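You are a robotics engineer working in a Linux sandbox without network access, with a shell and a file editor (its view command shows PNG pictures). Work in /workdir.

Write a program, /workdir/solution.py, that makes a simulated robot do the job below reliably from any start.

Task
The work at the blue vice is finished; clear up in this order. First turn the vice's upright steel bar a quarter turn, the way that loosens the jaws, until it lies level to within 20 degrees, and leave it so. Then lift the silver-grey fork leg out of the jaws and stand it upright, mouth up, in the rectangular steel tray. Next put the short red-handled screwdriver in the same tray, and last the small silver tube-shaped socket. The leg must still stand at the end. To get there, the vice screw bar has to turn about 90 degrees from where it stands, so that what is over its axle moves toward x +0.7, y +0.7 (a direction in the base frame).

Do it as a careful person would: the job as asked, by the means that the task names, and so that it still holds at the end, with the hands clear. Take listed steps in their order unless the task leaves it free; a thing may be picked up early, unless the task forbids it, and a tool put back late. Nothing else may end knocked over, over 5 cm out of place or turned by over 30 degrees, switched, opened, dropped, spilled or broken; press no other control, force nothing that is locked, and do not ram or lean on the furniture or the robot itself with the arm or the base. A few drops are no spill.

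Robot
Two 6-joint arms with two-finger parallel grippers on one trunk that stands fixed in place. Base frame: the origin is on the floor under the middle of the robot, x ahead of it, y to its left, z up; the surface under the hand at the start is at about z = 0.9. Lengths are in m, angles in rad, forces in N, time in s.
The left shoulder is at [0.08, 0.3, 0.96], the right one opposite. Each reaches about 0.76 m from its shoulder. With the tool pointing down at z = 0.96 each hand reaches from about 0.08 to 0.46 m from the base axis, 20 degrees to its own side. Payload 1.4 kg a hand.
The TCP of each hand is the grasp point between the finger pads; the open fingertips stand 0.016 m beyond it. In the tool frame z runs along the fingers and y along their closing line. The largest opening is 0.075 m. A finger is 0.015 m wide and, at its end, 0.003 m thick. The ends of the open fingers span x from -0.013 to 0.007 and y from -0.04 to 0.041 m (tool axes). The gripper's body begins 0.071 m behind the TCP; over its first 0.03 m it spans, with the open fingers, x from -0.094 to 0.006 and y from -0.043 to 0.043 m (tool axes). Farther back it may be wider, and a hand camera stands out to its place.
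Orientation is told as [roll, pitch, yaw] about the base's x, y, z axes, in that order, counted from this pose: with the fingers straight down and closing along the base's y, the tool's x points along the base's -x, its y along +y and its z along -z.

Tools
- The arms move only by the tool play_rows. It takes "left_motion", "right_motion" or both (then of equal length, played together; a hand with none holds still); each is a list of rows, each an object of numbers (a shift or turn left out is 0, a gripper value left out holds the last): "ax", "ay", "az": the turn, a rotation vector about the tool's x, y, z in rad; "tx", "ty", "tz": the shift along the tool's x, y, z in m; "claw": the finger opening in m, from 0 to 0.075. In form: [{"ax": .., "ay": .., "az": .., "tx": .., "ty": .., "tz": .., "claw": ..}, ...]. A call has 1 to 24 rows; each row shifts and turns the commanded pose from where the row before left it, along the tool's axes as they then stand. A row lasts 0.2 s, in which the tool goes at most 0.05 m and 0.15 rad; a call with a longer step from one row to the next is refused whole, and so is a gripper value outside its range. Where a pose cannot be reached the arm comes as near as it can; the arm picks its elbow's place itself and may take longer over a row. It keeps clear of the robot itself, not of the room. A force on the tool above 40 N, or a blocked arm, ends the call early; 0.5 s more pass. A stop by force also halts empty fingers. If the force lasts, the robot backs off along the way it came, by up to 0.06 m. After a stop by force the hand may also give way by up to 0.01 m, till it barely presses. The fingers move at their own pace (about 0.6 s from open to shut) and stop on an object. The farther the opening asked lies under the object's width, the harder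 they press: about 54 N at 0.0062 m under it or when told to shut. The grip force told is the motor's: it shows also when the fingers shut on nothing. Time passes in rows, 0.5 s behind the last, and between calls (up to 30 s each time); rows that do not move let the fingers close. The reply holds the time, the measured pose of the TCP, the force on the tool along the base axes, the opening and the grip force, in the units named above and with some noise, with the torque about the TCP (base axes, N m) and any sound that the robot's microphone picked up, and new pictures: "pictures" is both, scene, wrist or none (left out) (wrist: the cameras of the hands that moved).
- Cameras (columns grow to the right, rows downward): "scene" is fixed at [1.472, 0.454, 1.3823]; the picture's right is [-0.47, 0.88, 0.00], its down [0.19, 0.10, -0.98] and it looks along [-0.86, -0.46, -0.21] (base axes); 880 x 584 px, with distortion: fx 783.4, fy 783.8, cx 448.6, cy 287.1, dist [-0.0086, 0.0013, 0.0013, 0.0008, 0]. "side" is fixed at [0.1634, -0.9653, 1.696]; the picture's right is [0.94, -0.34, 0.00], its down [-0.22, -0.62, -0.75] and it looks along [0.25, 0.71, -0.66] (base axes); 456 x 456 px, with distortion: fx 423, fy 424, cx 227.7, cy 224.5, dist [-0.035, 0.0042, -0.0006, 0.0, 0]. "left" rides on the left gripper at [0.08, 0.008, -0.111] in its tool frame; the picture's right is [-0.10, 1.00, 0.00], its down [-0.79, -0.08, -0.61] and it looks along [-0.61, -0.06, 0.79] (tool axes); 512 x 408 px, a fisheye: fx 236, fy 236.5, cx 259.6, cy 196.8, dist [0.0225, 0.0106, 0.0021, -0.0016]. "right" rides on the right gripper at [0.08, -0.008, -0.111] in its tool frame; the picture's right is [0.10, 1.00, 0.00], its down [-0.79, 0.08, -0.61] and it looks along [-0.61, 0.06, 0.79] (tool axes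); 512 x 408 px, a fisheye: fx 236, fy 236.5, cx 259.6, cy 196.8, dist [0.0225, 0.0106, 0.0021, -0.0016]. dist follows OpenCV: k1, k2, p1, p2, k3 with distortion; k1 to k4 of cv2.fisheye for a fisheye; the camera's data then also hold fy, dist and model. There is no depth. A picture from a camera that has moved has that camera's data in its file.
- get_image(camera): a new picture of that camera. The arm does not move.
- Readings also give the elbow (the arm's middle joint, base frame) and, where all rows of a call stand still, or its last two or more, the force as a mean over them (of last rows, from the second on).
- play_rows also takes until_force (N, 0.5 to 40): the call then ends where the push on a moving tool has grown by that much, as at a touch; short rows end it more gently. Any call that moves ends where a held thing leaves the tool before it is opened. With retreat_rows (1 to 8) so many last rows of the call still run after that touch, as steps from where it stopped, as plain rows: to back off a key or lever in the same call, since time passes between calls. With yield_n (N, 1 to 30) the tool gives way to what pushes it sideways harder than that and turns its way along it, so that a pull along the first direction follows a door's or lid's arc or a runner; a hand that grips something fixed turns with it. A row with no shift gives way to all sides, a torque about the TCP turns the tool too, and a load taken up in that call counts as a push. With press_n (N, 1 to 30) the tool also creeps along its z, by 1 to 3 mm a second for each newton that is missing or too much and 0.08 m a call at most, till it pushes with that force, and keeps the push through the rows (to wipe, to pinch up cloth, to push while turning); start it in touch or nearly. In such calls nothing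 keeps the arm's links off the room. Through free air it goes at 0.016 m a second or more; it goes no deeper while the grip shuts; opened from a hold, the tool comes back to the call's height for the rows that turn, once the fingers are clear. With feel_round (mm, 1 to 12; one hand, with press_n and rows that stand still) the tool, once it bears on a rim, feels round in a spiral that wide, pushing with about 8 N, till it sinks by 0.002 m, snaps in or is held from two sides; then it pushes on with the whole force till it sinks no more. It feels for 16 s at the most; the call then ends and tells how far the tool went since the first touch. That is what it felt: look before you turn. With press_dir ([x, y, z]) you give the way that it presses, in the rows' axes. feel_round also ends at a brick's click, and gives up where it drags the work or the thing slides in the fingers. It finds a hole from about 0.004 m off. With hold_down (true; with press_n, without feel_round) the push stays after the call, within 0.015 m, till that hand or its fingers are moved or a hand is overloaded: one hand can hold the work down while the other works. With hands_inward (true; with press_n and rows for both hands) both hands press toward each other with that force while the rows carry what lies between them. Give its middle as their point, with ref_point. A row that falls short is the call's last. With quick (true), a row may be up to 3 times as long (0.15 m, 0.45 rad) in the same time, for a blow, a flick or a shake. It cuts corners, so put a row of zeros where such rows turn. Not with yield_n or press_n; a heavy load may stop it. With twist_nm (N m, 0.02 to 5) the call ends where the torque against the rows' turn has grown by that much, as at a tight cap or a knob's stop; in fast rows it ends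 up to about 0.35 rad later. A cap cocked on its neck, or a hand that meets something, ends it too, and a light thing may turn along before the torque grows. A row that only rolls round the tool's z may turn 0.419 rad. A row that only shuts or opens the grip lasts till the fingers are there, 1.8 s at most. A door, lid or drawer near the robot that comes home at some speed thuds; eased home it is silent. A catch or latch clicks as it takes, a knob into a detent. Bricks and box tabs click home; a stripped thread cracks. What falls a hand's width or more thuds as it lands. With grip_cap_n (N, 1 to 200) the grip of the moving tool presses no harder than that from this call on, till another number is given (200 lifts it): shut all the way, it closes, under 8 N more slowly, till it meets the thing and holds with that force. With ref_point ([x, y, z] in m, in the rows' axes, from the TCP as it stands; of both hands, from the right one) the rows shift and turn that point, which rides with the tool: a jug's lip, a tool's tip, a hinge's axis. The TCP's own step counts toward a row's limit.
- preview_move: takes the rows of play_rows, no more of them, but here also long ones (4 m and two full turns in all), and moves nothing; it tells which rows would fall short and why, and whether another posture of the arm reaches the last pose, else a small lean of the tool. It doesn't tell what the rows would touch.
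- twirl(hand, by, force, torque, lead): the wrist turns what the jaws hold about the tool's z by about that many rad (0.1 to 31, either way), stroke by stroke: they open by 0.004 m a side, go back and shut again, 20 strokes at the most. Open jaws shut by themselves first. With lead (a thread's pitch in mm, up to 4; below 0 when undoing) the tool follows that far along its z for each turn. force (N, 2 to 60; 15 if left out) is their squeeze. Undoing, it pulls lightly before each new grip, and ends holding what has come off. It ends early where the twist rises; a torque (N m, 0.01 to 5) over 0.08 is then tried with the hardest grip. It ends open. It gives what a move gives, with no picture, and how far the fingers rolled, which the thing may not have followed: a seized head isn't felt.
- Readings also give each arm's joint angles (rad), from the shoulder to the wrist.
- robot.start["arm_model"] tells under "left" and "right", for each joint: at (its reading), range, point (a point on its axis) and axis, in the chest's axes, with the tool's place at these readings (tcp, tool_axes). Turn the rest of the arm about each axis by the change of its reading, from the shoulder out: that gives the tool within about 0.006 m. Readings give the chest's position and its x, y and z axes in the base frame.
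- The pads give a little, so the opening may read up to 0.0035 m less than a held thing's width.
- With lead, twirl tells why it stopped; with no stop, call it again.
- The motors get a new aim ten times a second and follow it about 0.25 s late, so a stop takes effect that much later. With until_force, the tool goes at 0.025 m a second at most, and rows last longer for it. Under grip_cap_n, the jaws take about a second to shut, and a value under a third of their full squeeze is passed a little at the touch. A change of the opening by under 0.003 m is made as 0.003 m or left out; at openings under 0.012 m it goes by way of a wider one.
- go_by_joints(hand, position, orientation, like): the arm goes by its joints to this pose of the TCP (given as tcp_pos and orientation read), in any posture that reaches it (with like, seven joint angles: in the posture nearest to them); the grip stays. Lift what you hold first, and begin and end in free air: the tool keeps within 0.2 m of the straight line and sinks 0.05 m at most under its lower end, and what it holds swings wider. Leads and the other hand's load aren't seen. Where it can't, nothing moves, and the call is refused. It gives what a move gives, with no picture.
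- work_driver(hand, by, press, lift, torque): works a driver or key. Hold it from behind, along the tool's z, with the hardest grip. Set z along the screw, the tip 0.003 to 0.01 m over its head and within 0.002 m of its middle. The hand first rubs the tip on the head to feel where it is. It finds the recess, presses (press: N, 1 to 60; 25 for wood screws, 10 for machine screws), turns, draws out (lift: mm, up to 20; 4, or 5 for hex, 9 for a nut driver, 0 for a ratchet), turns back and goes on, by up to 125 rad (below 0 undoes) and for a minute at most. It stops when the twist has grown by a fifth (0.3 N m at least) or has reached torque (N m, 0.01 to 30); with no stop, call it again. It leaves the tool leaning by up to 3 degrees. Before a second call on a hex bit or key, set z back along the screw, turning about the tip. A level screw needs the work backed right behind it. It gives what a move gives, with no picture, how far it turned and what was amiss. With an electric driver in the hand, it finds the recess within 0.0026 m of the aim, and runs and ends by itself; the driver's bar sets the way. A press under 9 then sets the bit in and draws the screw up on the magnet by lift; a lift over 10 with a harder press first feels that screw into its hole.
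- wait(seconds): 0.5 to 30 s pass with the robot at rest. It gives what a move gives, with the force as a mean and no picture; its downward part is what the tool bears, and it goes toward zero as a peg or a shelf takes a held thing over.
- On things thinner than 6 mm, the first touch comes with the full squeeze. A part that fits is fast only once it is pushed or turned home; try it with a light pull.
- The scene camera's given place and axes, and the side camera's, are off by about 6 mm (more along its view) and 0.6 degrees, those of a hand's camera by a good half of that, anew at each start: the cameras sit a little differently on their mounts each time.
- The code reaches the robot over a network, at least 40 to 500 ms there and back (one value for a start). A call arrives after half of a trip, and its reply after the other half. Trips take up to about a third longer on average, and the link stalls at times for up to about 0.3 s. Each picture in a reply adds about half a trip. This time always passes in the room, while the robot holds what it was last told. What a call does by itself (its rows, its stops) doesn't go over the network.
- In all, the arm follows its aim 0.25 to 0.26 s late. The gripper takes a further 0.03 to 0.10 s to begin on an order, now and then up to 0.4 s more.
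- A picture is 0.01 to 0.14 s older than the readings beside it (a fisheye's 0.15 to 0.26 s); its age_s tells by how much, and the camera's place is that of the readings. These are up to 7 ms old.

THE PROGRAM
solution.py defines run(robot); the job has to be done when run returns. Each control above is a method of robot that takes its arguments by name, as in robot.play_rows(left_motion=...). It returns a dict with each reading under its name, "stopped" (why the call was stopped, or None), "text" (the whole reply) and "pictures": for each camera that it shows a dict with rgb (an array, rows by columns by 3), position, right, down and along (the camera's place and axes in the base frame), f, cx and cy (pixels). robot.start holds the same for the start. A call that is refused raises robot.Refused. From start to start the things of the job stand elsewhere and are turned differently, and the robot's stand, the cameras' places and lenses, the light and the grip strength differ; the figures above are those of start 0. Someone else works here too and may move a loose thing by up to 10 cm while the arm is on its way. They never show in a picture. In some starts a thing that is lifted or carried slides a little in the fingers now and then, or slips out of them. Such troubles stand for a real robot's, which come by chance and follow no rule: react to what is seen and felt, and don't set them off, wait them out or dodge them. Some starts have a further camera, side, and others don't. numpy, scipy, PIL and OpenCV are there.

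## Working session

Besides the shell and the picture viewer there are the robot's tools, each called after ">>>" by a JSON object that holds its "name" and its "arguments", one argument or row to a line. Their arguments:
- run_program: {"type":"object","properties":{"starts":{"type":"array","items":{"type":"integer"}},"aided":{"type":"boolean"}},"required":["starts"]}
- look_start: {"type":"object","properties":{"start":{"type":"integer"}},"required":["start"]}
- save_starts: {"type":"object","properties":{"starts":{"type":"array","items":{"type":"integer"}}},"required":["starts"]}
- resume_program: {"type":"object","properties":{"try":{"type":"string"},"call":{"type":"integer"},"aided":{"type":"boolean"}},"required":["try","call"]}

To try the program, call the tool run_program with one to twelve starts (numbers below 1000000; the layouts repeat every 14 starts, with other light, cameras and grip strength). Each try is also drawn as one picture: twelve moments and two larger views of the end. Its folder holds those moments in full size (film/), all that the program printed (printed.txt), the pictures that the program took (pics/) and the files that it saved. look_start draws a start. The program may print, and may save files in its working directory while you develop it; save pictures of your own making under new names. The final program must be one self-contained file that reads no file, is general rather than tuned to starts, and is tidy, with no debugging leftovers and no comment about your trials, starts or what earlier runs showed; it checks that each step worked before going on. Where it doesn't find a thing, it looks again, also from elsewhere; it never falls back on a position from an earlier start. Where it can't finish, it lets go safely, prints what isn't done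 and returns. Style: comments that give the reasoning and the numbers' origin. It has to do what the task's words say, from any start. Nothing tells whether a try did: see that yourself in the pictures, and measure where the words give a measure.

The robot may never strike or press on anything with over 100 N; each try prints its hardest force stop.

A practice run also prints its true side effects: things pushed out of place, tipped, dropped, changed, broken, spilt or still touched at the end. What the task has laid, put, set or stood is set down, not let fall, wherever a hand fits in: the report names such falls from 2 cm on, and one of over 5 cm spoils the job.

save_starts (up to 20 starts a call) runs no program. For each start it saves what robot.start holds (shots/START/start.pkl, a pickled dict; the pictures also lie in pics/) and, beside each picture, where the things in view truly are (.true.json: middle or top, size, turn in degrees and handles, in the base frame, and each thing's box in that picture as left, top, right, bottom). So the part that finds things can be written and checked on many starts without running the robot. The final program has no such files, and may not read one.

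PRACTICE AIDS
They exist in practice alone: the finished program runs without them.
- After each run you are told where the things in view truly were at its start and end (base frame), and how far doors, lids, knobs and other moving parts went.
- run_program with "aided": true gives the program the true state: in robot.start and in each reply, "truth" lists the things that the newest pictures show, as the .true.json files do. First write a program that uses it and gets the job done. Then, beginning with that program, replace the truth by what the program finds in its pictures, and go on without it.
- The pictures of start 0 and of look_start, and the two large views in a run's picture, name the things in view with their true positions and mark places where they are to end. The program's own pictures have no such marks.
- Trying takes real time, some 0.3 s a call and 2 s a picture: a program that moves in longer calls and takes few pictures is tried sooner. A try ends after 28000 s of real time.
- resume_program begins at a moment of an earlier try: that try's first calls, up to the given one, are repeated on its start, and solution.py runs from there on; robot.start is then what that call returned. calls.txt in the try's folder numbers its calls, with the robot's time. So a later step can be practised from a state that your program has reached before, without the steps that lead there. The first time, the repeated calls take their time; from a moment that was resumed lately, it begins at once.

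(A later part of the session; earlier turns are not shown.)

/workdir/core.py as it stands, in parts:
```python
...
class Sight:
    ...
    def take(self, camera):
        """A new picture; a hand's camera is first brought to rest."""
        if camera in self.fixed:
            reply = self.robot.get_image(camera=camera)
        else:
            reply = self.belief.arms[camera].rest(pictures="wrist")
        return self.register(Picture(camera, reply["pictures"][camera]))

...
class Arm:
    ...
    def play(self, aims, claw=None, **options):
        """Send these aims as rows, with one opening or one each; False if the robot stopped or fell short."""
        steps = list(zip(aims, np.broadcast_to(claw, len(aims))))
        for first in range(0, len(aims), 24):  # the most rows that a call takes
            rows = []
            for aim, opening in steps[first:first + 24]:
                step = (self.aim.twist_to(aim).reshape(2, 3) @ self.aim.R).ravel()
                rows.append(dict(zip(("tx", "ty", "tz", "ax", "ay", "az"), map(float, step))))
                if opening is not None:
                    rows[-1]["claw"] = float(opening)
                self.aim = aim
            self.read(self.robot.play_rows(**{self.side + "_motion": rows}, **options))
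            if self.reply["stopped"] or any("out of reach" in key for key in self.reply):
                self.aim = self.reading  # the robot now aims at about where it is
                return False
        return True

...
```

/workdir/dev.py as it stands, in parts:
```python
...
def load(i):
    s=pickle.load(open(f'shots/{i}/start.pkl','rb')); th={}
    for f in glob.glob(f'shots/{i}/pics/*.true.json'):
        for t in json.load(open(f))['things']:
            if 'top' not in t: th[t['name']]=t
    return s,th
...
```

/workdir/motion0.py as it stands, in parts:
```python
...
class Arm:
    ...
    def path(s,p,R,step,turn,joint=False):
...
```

View /workdir/runs/035_start204/film.png

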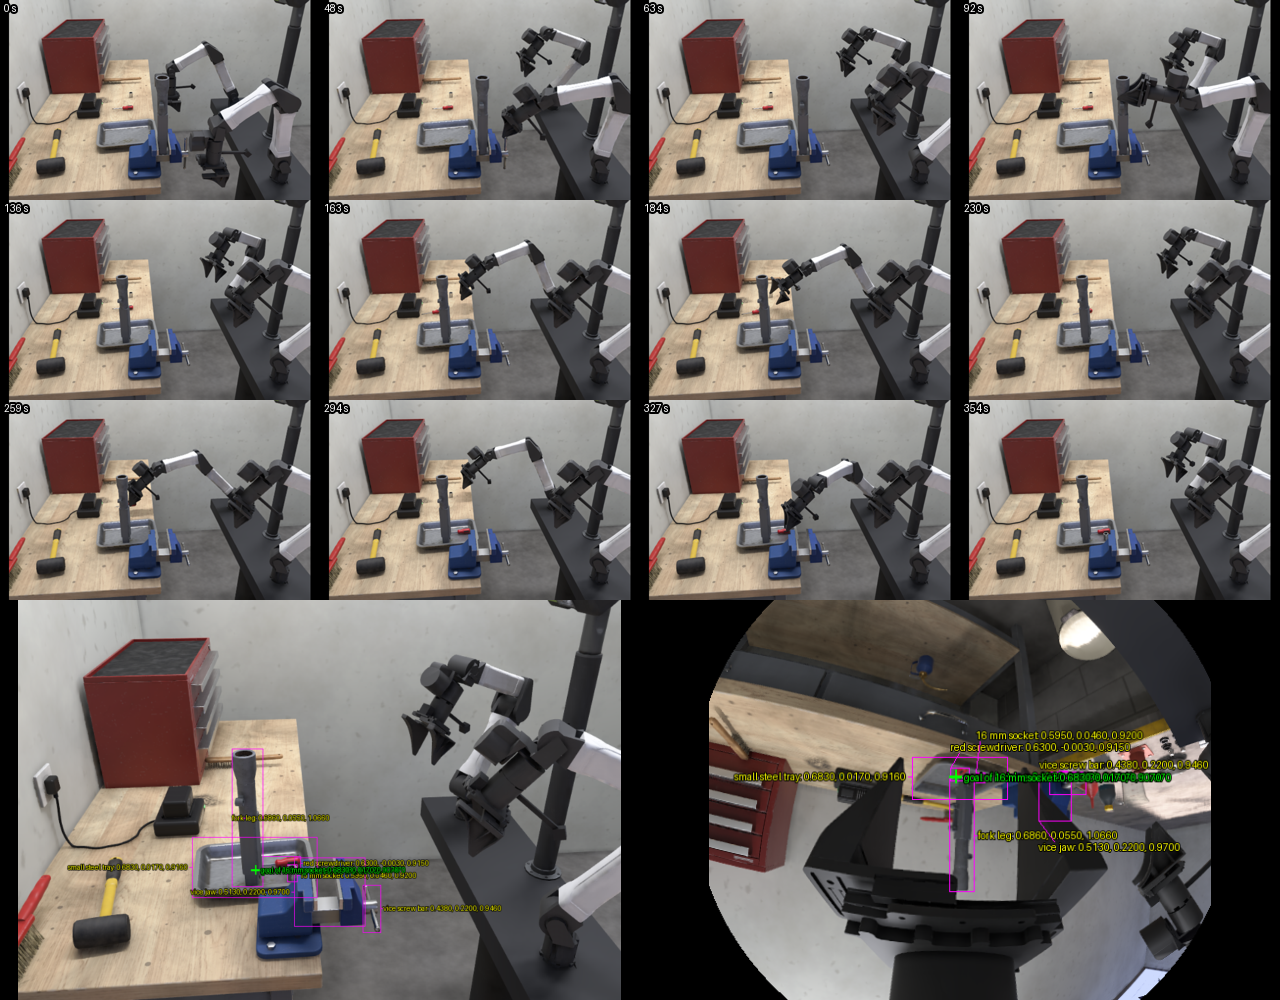

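>>> {"name": "run_program", "arguments": {
  "starts": [212,213,218,222,224,225,226,227,232,237]
}}

```text
start 212: the program ran to its end; ended at 251 s after 118 calls; force stops 0; side effects: none; picture: runs/036_start212/film.png
truly, at the start (base frame, m): vice screw bar middle [0.431, -0.049, 0.946], turned to 2250.0 degrees (shut 0.0, open 200.0); fork leg middle [0.496, -0.114, 1.124], turned -45.0 degrees; small steel tray top [0.486, -0.392, 0.904], turned 28.0 degrees; red screwdriver middle [0.319, -0.563, 0.912], turned -19.0 degrees; small steel tray middle [0.486, -0.392, 0.916], turned 28.0 degrees; 16 mm socket middle [0.163, -0.694, 0.916], turned 70.0 degrees; spare battery middle [0.424, -0.707, 0.97], turned -135.0 degrees; battery charger middle [0.424, -0.707, 0.926], turned -135.0 degrees; spare battery release key middle [0.386, -0.745, 0.959], turned to -0.0 degrees (shut 0.0, open 12.0); left workbench drawer middle [0.442, -0.471, 0.778], slid to 0.0 (shut 0.0, open 0.415); new oil seal middle [0.495, 0.396, 0.755], turned -45.0 degrees; new oil seal middle [0.53, 0.361, 0.755], turned -45.0 degrees; dust seal middle [0.537, 0.438, 0.756], turned -45.0 degrees; dust seal middle [0.576, 0.4, 0.756], turned -45.0 degrees; fork cap bolt middle [0.576, 0.477, 0.761], turned -45.0 degrees; fork cap bolt middle [0.612, 0.442, 0.761], turned -45.0 degrees
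truly, at the end (base frame, m): vice screw bar middle [0.43, -0.048, 0.946], turned to 2330.3 degrees (shut 0.0, open 200.0); fork leg middle [0.553, -0.436, 1.066], turned -84.0 degrees; small steel tray top [0.486, -0.392, 0.904], turned 28.0 degrees; red screwdriver middle [0.468, -0.358, 0.915], turned -63.0 degrees; small steel tray middle [0.486, -0.392, 0.916], turned 28.0 degrees; 16 mm socket middle [0.498, -0.322, 0.92], turned 170.0 degrees; vice jaw middle [0.483, -0.101, 0.97], slid to 0.0388 (shut 0.0, open 0.08); left workbench drawer middle [0.442, -0.471, 0.778], slid to 0.0 (shut 0.0, open 0.415); spare battery middle [0.424, -0.707, 0.97], turned -135.0 degrees; battery charger middle [0.424, -0.707, 0.926], turned -135.0 degrees
truly, parts that move: vice screw bar turns from 0 (shut) to 200 (open) degrees: 2250 at the start, 2250 to 2330.3 on the way, 2330.3 at the end; spare battery release key turns from 0 (shut) to 12 (open) degrees: -0 at the start, -0 to -0 on the way, -0 at the end; left workbench drawer slides from 0 (shut) to 415 (open) mm: 0 at the start, 0 to 0 on the way, 0 at the end; vice jaw slides from 0 (shut) to 80 (open) mm: 37.5 at the start, 37.5 to 38.8 on the way, 38.8 at the end; right workbench drawer slides from 0 (shut) to 415 (open) mm: 0 at the start, 0 to 0 on the way, 0 at the end
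Done.

start 213: the program ran to its end; ended at 292 s after 142 calls; force stops 0; side effects: none; picture: runs/036_start213/film.png
truly, at the start (base frame, m): vice screw bar middle [0.439, 0.22, 0.946], turned to 2250.0 degrees (shut 0.0, open 200.0); fork leg middle [0.531, 0.22, 1.124], turned 0.0 degrees; small steel tray top [0.683, -0.034, 0.904], turned 172.0 degrees; red screwdriver middle [0.694, -0.403, 0.912], turned -67.0 degrees; small steel tray middle [0.683, -0.034, 0.916], turned 172.0 degrees; 16 mm socket middle [0.668, -0.238, 0.916], turned 26.0 degrees; vice jaw middle [0.514, 0.22, 0.97], slid to 0.0375 (shut 0.0, open 0.08); new oil seal middle [0.22, 0.58, 0.755], turned 0.0 degrees; new oil seal middle [0.17, 0.58, 0.755], turned 0.0 degrees; dust seal middle [0.225, 0.64, 0.756], turned 0.0 degrees; dust seal middle [0.17, 0.64, 0.756], turned 0.0 degrees; oil bottle cap middle [0.51, 0.63, 0.935], turned -20.0 degrees; fork oil bottle middle [0.51, 0.63, 0.845], turned -20.0 degrees; fork cap bolt middle [0.22, 0.695, 0.761], turned 0.0 degrees; left workbench drawer middle [0.745, -0.071, 0.778], slid to 0.0 (shut 0.0, open 0.415)
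truly, at the end (base frame, m): vice screw bar middle [0.438, 0.22, 0.946], turned to 2334.8 degrees (shut 0.0, open 200.0); fork leg middle [0.65, 0.047, 1.066], turned -15.0 degrees; small steel tray top [0.683, -0.034, 0.904], turned 172.0 degrees; red screwdriver middle [0.68, -0.084, 0.915], turned 1.0 degrees; small steel tray middle [0.683, -0.034, 0.916], turned 172.0 degrees; 16 mm socket middle [0.635, -0.115, 0.92], turned 66.0 degrees; vice jaw middle [0.513, 0.22, 0.97], slid to 0.0389 (shut 0.0, open 0.08)
truly, parts that move: vice screw bar turns from 0 (shut) to 200 (open) degrees: 2250 at the start, 2250 to 2334.8 on the way, 2334.8 at the end; vice jaw slides from 0 (shut) to 80 (open) mm: 37.5 at the start, 37.5 to 38.9 on the way, 38.9 at the end; left workbench drawer slides from 0 (shut) to 415 (open) mm: 0 at the start, 0 to 0 on the way, 0 at the end; spare battery release key turns from 0 (shut) to 12 (open) degrees: -0 at the start, -0 to -0 on the way, -0 at the end; right workbench drawer slides from 0 (shut) to 415 (open) mm: 0 at the start, 0 to 0 on the way, 0 at the end; bottom tool chest drawer slides from 0 (shut) to 215 (open) mm: 0 at the start, 0 to 0 on the way, 0 at the end
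Done.

start 218: the program ran to its end; ended at 278 s after 126 calls; force stops 0; side effects: none; picture: runs/036_start218/film.png
truly, at the start (base frame, m): vice screw bar middle [0.439, 0.22, 0.946], turned to 2250.0 degrees (shut 0.0, open 200.0); fork leg middle [0.531, 0.22, 1.124], turned 0.0 degrees; small steel tray top [0.683, 0.017, 0.904], turned -86.0 degrees; red screwdriver middle [0.716, -0.257, 0.912], turned 5.0 degrees; small steel tray middle [0.683, 0.017, 0.916], turned -86.0 degrees; 16 mm socket middle [0.677, -0.415, 0.916], turned -61.0 degrees; vice jaw middle [0.514, 0.22, 0.97], slid to 0.0375 (shut 0.0, open 0.08); new oil seal middle [0.22, 0.58, 0.755], turned 0.0 degrees; new oil seal middle [0.17, 0.58, 0.755], turned 0.0 degrees; dust seal middle [0.225, 0.64, 0.756], turned 0.0 degrees; dust seal middle [0.17, 0.64, 0.756], turned 0.0 degrees; oil bottle cap middle [0.51, 0.63, 0.935], turned -20.0 degrees; fork oil bottle middle [0.51, 0.63, 0.845], turned -20.0 degrees; fork cap bolt middle [0.22, 0.695, 0.761], turned 0.0 degrees; left workbench drawer middle [0.745, -0.071, 0.778], slid to 0.0 (shut 0.0, open 0.415); fork cap bolt middle [0.17, 0.695, 0.761], turned 0.0 degrees
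truly, at the end (base frame, m): vice screw bar middle [0.438, 0.22, 0.946], turned to 2335.9 degrees (shut 0.0, open 200.0); fork leg middle [0.686, 0.052, 1.066], turned -13.0 degrees; small steel tray top [0.683, 0.017, 0.904], turned -86.0 degrees; red screwdriver middle [0.633, -0.002, 0.915], turned 5.0 degrees; small steel tray middle [0.683, 0.017, 0.916], turned -86.0 degrees; 16 mm socket middle [0.598, 0.046, 0.92], turned -39.0 degrees; vice jaw middle [0.513, 0.22, 0.97], slid to 0.0389 (shut 0.0, open 0.08)
truly, parts that move: vice screw bar turns from 0 (shut) to 200 (open) degrees: 2250 at the start, 2250 to 2335.9 on the way, 2335.9 at the end; vice jaw slides from 0 (shut) to 80 (open) mm: 37.5 at the start, 37.5 to 38.9 on the way, 38.9 at the end; left workbench drawer slides from 0 (shut) to 415 (open) mm: 0 at the start, 0 to 0 on the way, 0 at the end; spare battery release key turns from 0 (shut) to 12 (open) degrees: -0 at the start, -0 to -0 on the way, -0 at the end; right workbench drawer slides from 0 (shut) to 415 (open) mm: 0 at the start, 0 to 0 on the way, 0 at the end
Done.

start 222: the program ran to its end; ended at 334 s after 150 calls; force stops 0; side effects: none; picture: runs/036_start222/film.png
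truly, at the start (base frame, m): vice screw bar middle [0.439, 0.27, 0.946], turned to 2250.0 degrees (shut 0.0, open 200.0); fork leg middle [0.531, 0.27, 1.124], turned 0.0 degrees; small steel tray top [0.701, -0.038, 0.904], turned 6.0 degrees; red screwdriver middle [0.667, -0.275, 0.912], turned 107.0 degrees; small steel tray middle [0.701, -0.038, 0.916], turned 6.0 degrees; 16 mm socket middle [0.649, -0.403, 0.916], turned 110.0 degrees; vice jaw middle [0.514, 0.27, 0.97], slid to 0.0375 (shut 0.0, open 0.08); new oil seal middle [0.22, 0.63, 0.755], turned 0.0 degrees; new oil seal middle [0.17, 0.63, 0.755], turned 0.0 degrees; dust seal middle [0.225, 0.69, 0.756], turned 0.0 degrees; dust seal middle [0.17, 0.69, 0.756], turned 0.0 degrees; oil bottle cap middle [0.51, 0.68, 0.935], turned -20.0 degrees; fork oil bottle middle [0.51, 0.68, 0.845], turned -20.0 degrees
truly, at the end (base frame, m): vice screw bar middle [0.438, 0.27, 0.946], turned to 2337.8 degrees (shut 0.0, open 200.0); fork leg middle [0.653, 0.037, 1.066], turned -20.0 degrees; small steel tray top [0.701, -0.038, 0.904], turned 6.0 degrees; red screwdriver middle [0.675, -0.127, 0.915], turned -140.0 degrees; small steel tray middle [0.701, -0.038, 0.916], turned 6.0 degrees; 16 mm socket middle [0.652, -0.086, 0.92], turned 126.0 degrees; vice jaw middle [0.513, 0.27, 0.97], slid to 0.039 (shut 0.0, open 0.08)
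truly, parts that move: vice screw bar turns from 0 (shut) to 200 (open) degrees: 2250 at the start, 2250 to 2337.8 on the way, 2337.8 at the end; vice jaw slides from 0 (shut) to 80 (open) mm: 37.5 at the start, 37.5 to 39 on the way, 39 at the end; left workbench drawer slides from 0 (shut) to 415 (open) mm: 0 at the start, 0 to 0 on the way, 0 at the end; spare battery release key turns from 0 (shut) to 12 (open) degrees: -0 at the start, -0 to -0 on the way, -0 at the end; right workbench drawer slides from 0 (shut) to 415 (open) mm: 0 at the start, 0 to 0 on the way, 0 at the end
Done.

start 224: the program ran to its end; ended at 333 s after 146 calls; force stops 0; side effects: none; picture: runs/036_start224/film.png
truly, at the start (base frame, m): vice screw bar middle [0.502, -0.049, 0.946], turned to 2250.0 degrees (shut 0.0, open 200.0); fork leg middle [0.566, -0.114, 1.124], turned -45.0 degrees; small steel tray top [0.518, -0.366, 0.904], turned 83.0 degrees; red screwdriver middle [0.394, -0.617, 0.912], turned -89.0 degrees; small steel tray middle [0.518, -0.366, 0.916], turned 83.0 degrees; 16 mm socket middle [0.31, -0.533, 0.916], turned -96.0 degrees; spare battery middle [0.495, -0.707, 0.97], turned -135.0 degrees; spare battery release key middle [0.457, -0.745, 0.959], turned to -0.0 degrees (shut 0.0, open 12.0); battery charger middle [0.495, -0.707, 0.926], turned -135.0 degrees; left workbench drawer middle [0.512, -0.471, 0.778], slid to 0.0 (shut 0.0, open 0.415); new oil seal middle [0.566, 0.396, 0.755], turned -45.0 degrees; new oil seal middle [0.601, 0.361, 0.755], turned -45.0 degrees; dust seal middle [0.608, 0.438, 0.756], turned -45.0 degrees
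truly, at the end (base frame, m): vice screw bar middle [0.501, -0.048, 0.946], turned to 2332.4 degrees (shut 0.0, open 200.0); fork leg middle [0.592, -0.412, 1.066], turned -80.0 degrees; small steel tray top [0.518, -0.366, 0.904], turned 83.0 degrees; red screwdriver middle [0.484, -0.354, 0.915], turned -2.0 degrees; small steel tray middle [0.518, -0.366, 0.916], turned 83.0 degrees; 16 mm socket middle [0.456, -0.4, 0.92], turned -128.0 degrees; vice jaw middle [0.553, -0.101, 0.97], slid to 0.0389 (shut 0.0, open 0.08); left workbench drawer middle [0.512, -0.471, 0.778], slid to 0.0 (shut 0.0, open 0.415)
truly, parts that move: vice screw bar turns from 0 (shut) to 200 (open) degrees: 2250 at the start, 2250 to 2332.4 on the way, 2332.4 at the end; spare battery release key turns from 0 (shut) to 12 (open) degrees: -0 at the start, -0 to -0 on the way, -0 at the end; left workbench drawer slides from 0 (shut) to 415 (open) mm: 0 at the start, 0 to 0 on the way, 0 at the end; vice jaw slides from 0 (shut) to 80 (open) mm: 37.5 at the start, 37.5 to 38.9 on the way, 38.9 at the end
Done.

start 225: the program ran to its end; ended at 285 s after 143 calls; force stops 0; side effects: none; picture: runs/036_start225/film.png
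truly, at the start (base frame, m): vice screw bar middle [0.389, 0.27, 0.946], turned to 2250.0 degrees (shut 0.0, open 200.0); fork leg middle [0.481, 0.27, 1.124], turned 0.0 degrees; small steel tray top [0.64, 0.041, 0.904], turned 75.0 degrees; red screwdriver middle [0.674, -0.192, 0.912], turned -13.0 degrees; small steel tray middle [0.64, 0.041, 0.916], turned 75.0 degrees; 16 mm socket middle [0.62, -0.381, 0.916], turned 118.0 degrees; vice jaw middle [0.464, 0.27, 0.97], slid to 0.0375 (shut 0.0, open 0.08); oil bottle cap middle [0.46, 0.68, 0.935], turned -20.0 degrees; fork oil bottle middle [0.46, 0.68, 0.845], turned -20.0 degrees; new oil seal middle [0.17, 0.63, 0.755], turned 0.0 degrees; open grease tub middle [0.58, 0.68, 0.768], turned 0.0 degrees; new oil seal middle [0.12, 0.63, 0.755], turned 0.0 degrees; dust seal middle [0.175, 0.69, 0.756], turned 0.0 degrees; dust seal middle [0.12, 0.69, 0.756], turned 0.0 degrees; fork cap bolt middle [0.17, 0.745, 0.761], turned 0.0 degrees; left workbench drawer middle [0.695, -0.021, 0.778], slid to 0.0 (shut 0.0, open 0.415)
truly, at the end (base frame, m): vice screw bar middle [0.388, 0.27, 0.946], turned to 2335.2 degrees (shut 0.0, open 200.0); fork leg middle [0.714, 0.064, 1.066], turned -16.0 degrees; small steel tray top [0.64, 0.041, 0.904], turned 75.0 degrees; red screwdriver middle [0.591, 0.043, 0.915], turned 37.0 degrees; small steel tray middle [0.64, 0.041, 0.916], turned 75.0 degrees; 16 mm socket middle [0.571, 0.093, 0.92], turned 141.0 degrees; vice jaw middle [0.463, 0.27, 0.97], slid to 0.0389 (shut 0.0, open 0.08)
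truly, parts that move: vice screw bar turns from 0 (shut) to 200 (open) degrees: 2250 at the start, 2250 to 2335.2 on the way, 2335.2 at the end; vice jaw slides from 0 (shut) to 80 (open) mm: 37.5 at the start, 37.5 to 38.9 on the way, 38.9 at the end; left workbench drawer slides from 0 (shut) to 415 (open) mm: 0 at the start, 0 to 0 on the way, 0 at the end; spare battery release key turns from 0 (shut) to 12 (open) degrees: -0 at the start, -0 to -0 on the way, -0 at the end; right workbench drawer slides from 0 (shut) to 415 (open) mm: 0 at the start, 0 to 0 on the way, 0 at the end
Done.

start 226: the program ran to its end; ended at 284 s after 133 calls; force stops 0; side effects: none; picture: runs/036_start226/film.png
truly, at the start (base frame, m): vice screw bar middle [0.431, -0.049, 0.946], turned to 2250.0 degrees (shut 0.0, open 200.0); fork leg middle [0.496, -0.114, 1.124], turned -45.0 degrees; small steel tray top [0.486, -0.392, 0.904], turned 28.0 degrees; red screwdriver middle [0.319, -0.563, 0.912], turned -19.0 degrees; small steel tray middle [0.486, -0.392, 0.916], turned 28.0 degrees; 16 mm socket middle [0.163, -0.694, 0.916], turned 70.0 degrees; spare battery middle [0.424, -0.707, 0.97], turned -135.0 degrees; battery charger middle [0.424, -0.707, 0.926], turned -135.0 degrees; spare battery release key middle [0.386, -0.745, 0.959], turned to -0.0 degrees (shut 0.0, open 12.0); left workbench drawer middle [0.442, -0.471, 0.778], slid to 0.0 (shut 0.0, open 0.415); new oil seal middle [0.495, 0.396, 0.755], turned -45.0 degrees; new oil seal middle [0.53, 0.361, 0.755], turned -45.0 degrees; dust seal middle [0.537, 0.438, 0.756], turned -45.0 degrees; dust seal middle [0.576, 0.4, 0.756], turned -45.0 degrees; fork cap bolt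 middle [0.576, 0.477, 0.761], turned -45.0 degrees; fork cap bolt middle [0.612, 0.442, 0.761], turned -45.0 degrees
truly, at the end (base frame, m): vice screw bar middle [0.43, -0.048, 0.946], turned to 2334.8 degrees (shut 0.0, open 200.0); fork leg middle [0.553, -0.44, 1.066], turned -84.0 degrees; small steel tray top [0.486, -0.392, 0.904], turned 28.0 degrees; red screwdriver middle [0.462, -0.364, 0.915], turned -59.0 degrees; small steel tray middle [0.486, -0.392, 0.916], turned 28.0 degrees; 16 mm socket middle [0.494, -0.325, 0.92], turned 170.0 degrees; vice jaw middle [0.483, -0.101, 0.97], slid to 0.0389 (shut 0.0, open 0.08); left workbench drawer middle [0.442, -0.471, 0.778], slid to 0.0 (shut 0.0, open 0.415); spare battery middle [0.424, -0.707, 0.97], turned -135.0 degrees; battery charger middle [0.424, -0.707, 0.926], turned -135.0 degrees
truly, parts that move: vice screw bar turns from 0 (shut) to 200 (open) degrees: 2250 at the start, 2250 to 2334.8 on the way, 2334.8 at the end; spare battery release key turns from 0 (shut) to 12 (open) degrees: -0 at the start, -0 to -0 on the way, -0 at the end; left workbench drawer slides from 0 (shut) to 415 (open) mm: 0 at the start, 0 to 0 on the way, 0 at the end; vice jaw slides from 0 (shut) to 80 (open) mm: 37.5 at the start, 37.5 to 38.9 on the way, 38.9 at the end; right workbench drawer slides from 0 (shut) to 415 (open) mm: 0 at the start, 0 to 0 on the way, 0 at the end; bottom tool chest drawer slides from 0 (shut) to 215 (open) mm: 0 at the start, 0 to 0 on the way, 0 at the end
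Done.

start 227: the program ran to its end; ended at 238 s after 122 calls; force stops 0; side effects: none; picture: runs/036_start227/film.png
truly, at the start (base frame, m): vice screw bar middle [0.439, 0.22, 0.946], turned to 2250.0 degrees (shut 0.0, open 200.0); fork leg middle [0.531, 0.22, 1.124], turned 0.0 degrees; small steel tray top [0.683, -0.034, 0.904], turned 172.0 degrees; red screwdriver middle [0.694, -0.403, 0.912], turned -67.0 degrees; small steel tray middle [0.683, -0.034, 0.916], turned 172.0 degrees; 16 mm socket middle [0.668, -0.238, 0.916], turned 26.0 degrees; vice jaw middle [0.514, 0.22, 0.97], slid to 0.0375 (shut 0.0, open 0.08); new oil seal middle [0.22, 0.58, 0.755], turned 0.0 degrees; new oil seal middle [0.17, 0.58, 0.755], turned 0.0 degrees; dust seal middle [0.225, 0.64, 0.756], turned 0.0 degrees; dust seal middle [0.17, 0.64, 0.756], turned 0.0 degrees; oil bottle cap middle [0.51, 0.63, 0.935], turned -20.0 degrees; fork oil bottle middle [0.51, 0.63, 0.845], turned -20.0 degrees; fork cap bolt middle [0.22, 0.695, 0.761], turned 0.0 degrees; left workbench drawer middle [0.745, -0.071, 0.778], slid to 0.0 (shut 0.0, open 0.415); fork cap bolt middle [0.17, 0.695, 0.761], turned 0.0 degrees
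truly, at the end (base frame, m): vice screw bar middle [0.438, 0.22, 0.946], turned to 2335.4 degrees (shut 0.0, open 200.0); fork leg middle [0.654, 0.052, 1.066], turned -13.0 degrees; small steel tray top [0.683, -0.034, 0.904], turned 172.0 degrees; red screwdriver middle [0.671, -0.082, 0.915], turned 15.0 degrees; small steel tray middle [0.683, -0.034, 0.916], turned 172.0 degrees; 16 mm socket middle [0.645, -0.047, 0.92], turned 65.0 degrees; vice jaw middle [0.513, 0.22, 0.97], slid to 0.0389 (shut 0.0, open 0.08)
truly, parts that move: vice screw bar turns from 0 (shut) to 200 (open) degrees: 2250 at the start, 2250 to 2335.4 on the way, 2335.4 at the end; vice jaw slides from 0 (shut) to 80 (open) mm: 37.5 at the start, 37.5 to 38.9 on the way, 38.9 at the end; left workbench drawer slides from 0 (shut) to 415 (open) mm: 0 at the start, 0 to 0 on the way, 0 at the end; spare battery release key turns from 0 (shut) to 12 (open) degrees: -0 at the start, -0 to -0 on the way, -0 at the end; right workbench drawer slides from 0 (shut) to 415 (open) mm: 0 at the start, 0 to 0 on the way, 0 at the end
Done.

start 232: the program ran to its end; ended at 309 s after 135 calls; force stops 0; side effects: none; picture: runs/036_start232/film.png
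truly, at the start (base frame, m): vice screw bar middle [0.439, 0.22, 0.946], turned to 2250.0 degrees (shut 0.0, open 200.0); fork leg middle [0.531, 0.22, 1.124], turned 0.0 degrees; small steel tray top [0.683, 0.017, 0.904], turned -86.0 degrees; red screwdriver middle [0.716, -0.257, 0.912], turned 5.0 degrees; small steel tray middle [0.683, 0.017, 0.916], turned -86.0 degrees; 16 mm socket middle [0.677, -0.415, 0.916], turned -61.0 degrees; vice jaw middle [0.514, 0.22, 0.97], slid to 0.0375 (shut 0.0, open 0.08); new oil seal middle [0.22, 0.58, 0.755], turned 0.0 degrees; new oil seal middle [0.17, 0.58, 0.755], turned 0.0 degrees; dust seal middle [0.225, 0.64, 0.756], turned 0.0 degrees; dust seal middle [0.17, 0.64, 0.756], turned 0.0 degrees; oil bottle cap middle [0.51, 0.63, 0.935], turned -20.0 degrees; fork oil bottle middle [0.51, 0.63, 0.845], turned -20.0 degrees; fork cap bolt middle [0.22, 0.695, 0.761], turned 0.0 degrees; left workbench drawer middle [0.745, -0.071, 0.778], slid to 0.0 (shut 0.0, open 0.415); fork cap bolt middle [0.17, 0.695, 0.761], turned 0.0 degrees
truly, at the end (base frame, m): vice screw bar middle [0.438, 0.22, 0.946], turned to 2334.5 degrees (shut 0.0, open 200.0); fork leg middle [0.68, 0.06, 1.066], turned -16.0 degrees; small steel tray top [0.683, 0.017, 0.904], turned -86.0 degrees; red screwdriver middle [0.634, 0.0, 0.915], turned 4.0 degrees; small steel tray middle [0.683, 0.017, 0.916], turned -86.0 degrees; 16 mm socket middle [0.582, 0.046, 0.92], turned -32.0 degrees; vice jaw middle [0.513, 0.22, 0.97], slid to 0.0389 (shut 0.0, open 0.08)
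truly, parts that move: vice screw bar turns from 0 (shut) to 200 (open) degrees: 2250 at the start, 2250 to 2334.5 on the way, 2334.5 at the end; vice jaw slides from 0 (shut) to 80 (open) mm: 37.5 at the start, 37.5 to 38.9 on the way, 38.9 at the end; left workbench drawer slides from 0 (shut) to 415 (open) mm: 0 at the start, 0 to 0 on the way, 0 at the end; spare battery release key turns from 0 (shut) to 12 (open) degrees: -0 at the start, -0 to -0 on the way, -0 at the end; right workbench drawer slides from 0 (shut) to 415 (open) mm: 0 at the start, 0 to 0 on the way, 0 at the end
Done.

start 237: the program ran to its end; ended at 273 s after 124 calls; force stops 0; side effects: none; picture: runs/036_start237/film.png
truly, at the start (base frame, m): vice screw bar middle [0.389, 0.27, 0.946], turned to 2250.0 degrees (shut 0.0, open 200.0); fork leg middle [0.481, 0.27, 1.124], turned 0.0 degrees; small steel tray top [0.647, 0.049, 0.904], turned 72.0 degrees; red screwdriver middle [0.665, -0.255, 0.912], turned 34.0 degrees; small steel tray middle [0.647, 0.049, 0.916], turned 72.0 degrees; 16 mm socket middle [0.553, -0.339, 0.916], turned 152.0 degrees; vice jaw middle [0.464, 0.27, 0.97], slid to 0.0375 (shut 0.0, open 0.08); oil bottle cap middle [0.46, 0.68, 0.935], turned -20.0 degrees; fork oil bottle middle [0.46, 0.68, 0.845], turned -20.0 degrees; new oil seal middle [0.17, 0.63, 0.755], turned 0.0 degrees; open grease tub middle [0.58, 0.68, 0.768], turned 0.0 degrees; new oil seal middle [0.12, 0.63, 0.755], turned 0.0 degrees; dust seal middle [0.175, 0.69, 0.756], turned 0.0 degrees; dust seal middle [0.12, 0.69, 0.756], turned 0.0 degrees; fork cap bolt middle [0.17, 0.745, 0.761], turned 0.0 degrees; left workbench drawer middle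 [0.695, -0.021, 0.778], slid to 0.0 (shut 0.0, open 0.415)
truly, at the end (base frame, m): vice screw bar middle [0.388, 0.27, 0.946], turned to 2337.4 degrees (shut 0.0, open 200.0); fork leg middle [0.707, 0.076, 1.066], turned -15.0 degrees; small steel tray top [0.647, 0.049, 0.904], turned 72.0 degrees; red screwdriver middle [0.602, 0.058, 0.915], turned 47.0 degrees; small steel tray middle [0.647, 0.049, 0.916], turned 72.0 degrees; 16 mm socket middle [0.631, 0.011, 0.92], turned -163.0 degrees; vice jaw middle [0.463, 0.27, 0.97], slid to 0.039 (shut 0.0, open 0.08)
truly, parts that move: vice screw bar turns from 0 (shut) to 200 (open) degrees: 2250 at the start, 2250 to 2337.4 on the way, 2337.4 at the end; vice jaw slides from 0 (shut) to 80 (open) mm: 37.5 at the start, 37.5 to 39 on the way, 39 at the end; left workbench drawer slides from 0 (shut) to 415 (open) mm: 0 at the start, 0 to 0 on the way, 0 at the end; spare battery release key turns from 0 (shut) to 12 (open) degrees: -0 at the start, -0 to -0 on the way, -0 at the end; right workbench drawer slides from 0 (shut) to 415 (open) mm: 0 at the start, 0 to 0 on the way, 0 at the end
Done.
```

```bash
cd /workdir && cat > tmp/seq.py <<'EOF'
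import glob,json,sys,os,numpy as np
for d in sorted(glob.glob('runs/035_*')+glob.glob('runs/036_*')):
    o=[]
    for f in sorted(glob.glob(d+'/pics/*_right.json')):
        j=json.load(open(f)); p=np.array(j['position']); 
        al,dn,rt=(np.array(j[k]) for k in ('along','down','right'))
        # tool axes from the camera's mount
        M=np.array([[.10,1,0],[-.79,.08,-.61],[-.61,.06,.79]]); R=np.array([rt,dn,al]).T@M
        tcp=p-R@[.08,-.008,-.111]
        if tcp[2]<1.06 and not os.path.basename(f).startswith('000'): o.append('%s(%d,%d,%d)'%(os.path.basename(f)[:3],*(tcp*[100,100,100]).round()))
    print(d[14:],len(open(d+'/calls.txt').readlines()),' '.join(o))
EOF
python tmp/seq.py
```

```text
200 140 064(47,-29,100) 070(51,-32,96) 085(57,1,97) 102(47,-24,100) 108(52,-24,95) 122(51,-21,100) 128(56,-20,95) 140(62,-2,97)
201 121 066(55,-27,100) 071(59,-30,96) 085(56,2,97) 102(44,-31,101) 108(48,-32,96) 120(51,5,97)
202 122 065(56,-19,101) 073(61,-21,96) 087(57,4,97) 104(46,-28,101) 109(50,-28,96) 122(53,9,98)
203 140 066(58,-21,99) 071(62,-23,96) 085(52,-19,99) 091(56,-21,95) 103(56,3,97) 120(44,-38,99) 126(49,-39,95) 140(61,-2,96)
204 173 066(60,-27,99) 072(65,-26,95) 086(65,-23,99) 093(70,-22,96) 120(60,-23,99) 126(65,-22,95) 139(59,-1,97) 156(59,-41,99) 162(64,-41,95) 176(58,4,97)
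205 122 066(54,-27,101) 073(58,-26,96) 086(47,-2,96) 103(41,-25,101) 109(45,-24,95) 122(48,1,97)
206 123 066(55,-29,101) 071(58,-31,96) 085(51,-1,97) 103(43,-20,100) 109(48,-19,95) 123(49,7,97)
207 141 066(49,-16,100) 072(53,-18,96) 086(49,-19,100) 092(52,-22,96) 106(58,1,98) 123(49,-41,101) 129(53,-42,97) 142(55,5,98)
208 122 066(61,-24,98) 072(65,-28,95) 085(67,-13,97) 102(56,-40,99) 108(61,-41,95) 121(64,-9,96)
209 122 065(56,-29,100) 072(61,-28,96) 085(57,3,97) 103(47,-33,100) 109(51,-34,95) 123(61,0,97)
210 131 080(37,-53,101) 087(38,-56,96) 100(43,-35,97) 117(27,-50,102) 122(29,-52,97) 133(45,-38,97)
211 119 065(57,-18,100) 071(61,-18,95) 084(56,1,97) 102(53,-38,99) 107(58,-38,95) 119(61,-1,97)
212 118 062(24,-51,101) 068(27,-54,96) 081(44,-32,96) 098(16,-64,101) 104(16,-67,97) 116(48,-33,97)
213 142 066(62,-34,102) 071(65,-36,97) 085(61,-40,101) 092(65,-43,96) 108(63,-9,98) 125(59,-26,101) 131(63,-25,97) 143(62,-14,98)
218 126 066(60,-26,99) 074(65,-26,95) 088(59,-1,97) 105(58,-41,99) 112(64,-41,95) 127(58,4,97)
222 150 076(60,-24,99) 082(64,-28,95) 096(61,-31,99) 102(64,-34,95) 115(67,-13,97) 132(56,-40,100) 138(61,-40,95) 151(63,-10,97)
224 146 079(36,-52,101) 085(38,-56,96) 099(31,-52,101) 104(33,-55,97) 116(43,-35,97) 133(27,-49,102) 138(29,-51,96) 139(29,-51,96) 149(45,-38,97)
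225 143 066(57,-18,99) 072(61,-19,96) 086(60,-25,100) 093(65,-27,95) 108(56,1,97) 125(53,-38,99) 131(58,-38,95) 144(56,8,97)
226 133 081(25,-52,102) 087(27,-54,96) 099(44,-32,97) 116(16,-64,102) 122(16,-67,97) 134(48,-33,97)
227 122 065(61,-34,102) 071(65,-36,97) 086(63,-10,99) 103(57,-24,101) 109(62,-24,97) 121(62,-6,99)
232 135 067(60,-26,99) 073(65,-26,95) 086(59,-1,97) 103(60,-40,100) 109(64,-41,96) 122(57,3,96)
237 124 065(56,-29,100) 071(60,-28,95) 086(57,3,97) 103(47,-33,100) 109(52,-34,95) 123(61,0,97)
```

```bash
cd /workdir && python - <<'EOF'
import cv2,numpy as np,glob
S=[('035_start200',102,108),('035_start200',64,70),('035_start203',66,71),('035_start204',66,72),('035_start207',66,72),('036_start213',66,71),('036_start222',76,82),('036_start224',79,85),('036_start225',66,72),('035_start204',93,120)]
T=[]
for d,a,b in S:
    t=[]
    for n in (a,b):
        im=cv2.imread('runs/%s/pics/%03d_right.png'%(d,n))[::-1,::-1][110:370,96:416].copy()
        cv2.putText(im,'%s #%d'%(d[9:],n),(4,16),0,.55,(0,255,255),2); t.append(im)
    T.append(np.hstack(t))
cv2.imwrite('tmp/m.png',np.vstack([np.hstack(T[i:i+2]) for i in range(0,10,2)]))
EOF
tail -30 runs/036_start232/calls.txt | tr '\n' ';' | sed 's/play_rows/p/g;s/get_image/G/g'
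```

```text
106 239.9 s p;107 240.9 s p;108 247.2 s p;109 248.3 s p;110 251.0 s p;111 253.5 s p;112 254.7 s p;113 258.2 s p;114 258.4 s G;115 258.8 s G;116 259.9 s p;117 260.9 s p;118 264.3 s p;119 265.7 s p;120 265.9 s G;121 266.2 s G;122 267.2 s p;123 268.3 s p;124 286.6 s p;125 289.0 s p;126 289.2 s G;127 289.5 s G;128 290.6 s p;129 291.6 s p;130 303.8 s p;131 305.8 s p;132 306.0 s G;133 306.4 s G;134 307.4 s p;135 308.5 s p;
```

View /workdir/tmp/m.png

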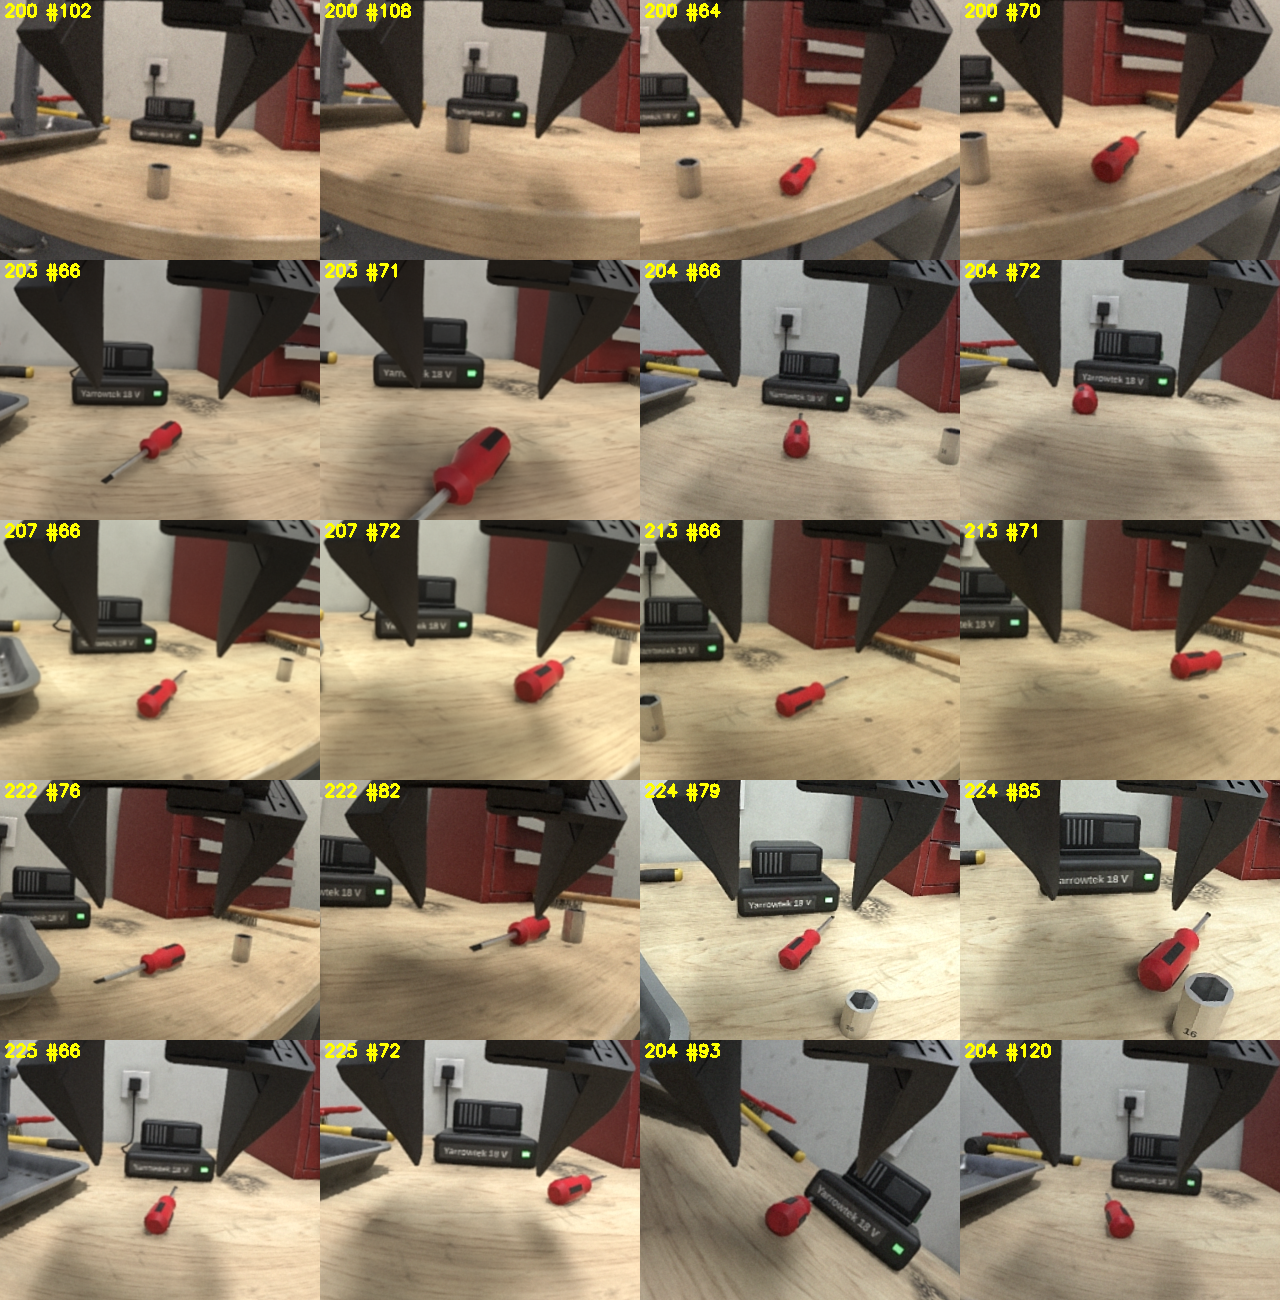

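```bash
cd /workdir && cmp solution.py runs/036_start237/solution.py && cmp solution.py runs/035_start200/solution.py && echo "same file as tried"; sed -n 1,32p solution.py; grep -nE "open\(|pickle|imwrite|imread|truth|print\(|time\.|TODO|debug" solution.py; grep -niE "#.*(trial|earlier|start [0-9]|runs?\b|tried|tries)" solution.py; awk 'length>120' solution.py | wc -l; python -m pyflakes solution.py 2>&1 | head
```

```text
same file as tried
"""Clear up at the vice: loosen it, stand the fork leg in the tray, put in screwdriver and socket.

The hands truly lie up to 6 degrees and 2 cm from where they are read, so nothing is aimed by the
readings alone.  Simple solid models of the things are fitted to the edges in the pictures, and one
Kalman filter turns these fits into the places of the things and the errors of arms and cameras.
Every step looks again just before it touches anything, and looks afterwards whether it worked.

Units are m, rad and N; only the solid models are written in mm.
"""
import collections
import contextlib
import itertools

import cv2
import numpy as np
from scipy.spatial import ConvexHull
from scipy.spatial.transform import Rotation

BENCH = 0.9  # height of the work surface, from the robot's data
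DEG = np.pi / 180
UP = np.array([0.0, 0.0, 1.0])
TOOL_DOWN = np.diag([-1.0, 1.0, -1.0])  # the tool's axes at roll = pitch = yaw = 0


class GiveUp(Exception):
    """The job can't be finished; the text tells why."""


# ------------------------------------------------------------------------------------- geometry

def turn(vector):
    """Rotation matrix of a rotation vector."""
1690:            print(f"Stopped, as {why}. Not done: {', '.join(text for text, _ in steps[done:])}.")
1695:    print("Done.")
220:# Vice: the origin is on the bench under the clamped leg, x runs from the bar into the bench.
237:# Bar: the origin is on its axle, z runs along it; a rod and a knob on each side of the screw.
259:# Screwdriver: the origin is in the middle of the handle, x runs to the tip.
264:# Socket: the origin is in its middle, x runs to its mouth.  Its side mirrors the bench, so the rim
1092:        if "vice" in self.belief.frames and "bench" not in ignore:  # its front edge runs under the jaws
0
python3.13: No module named pyflakes
```

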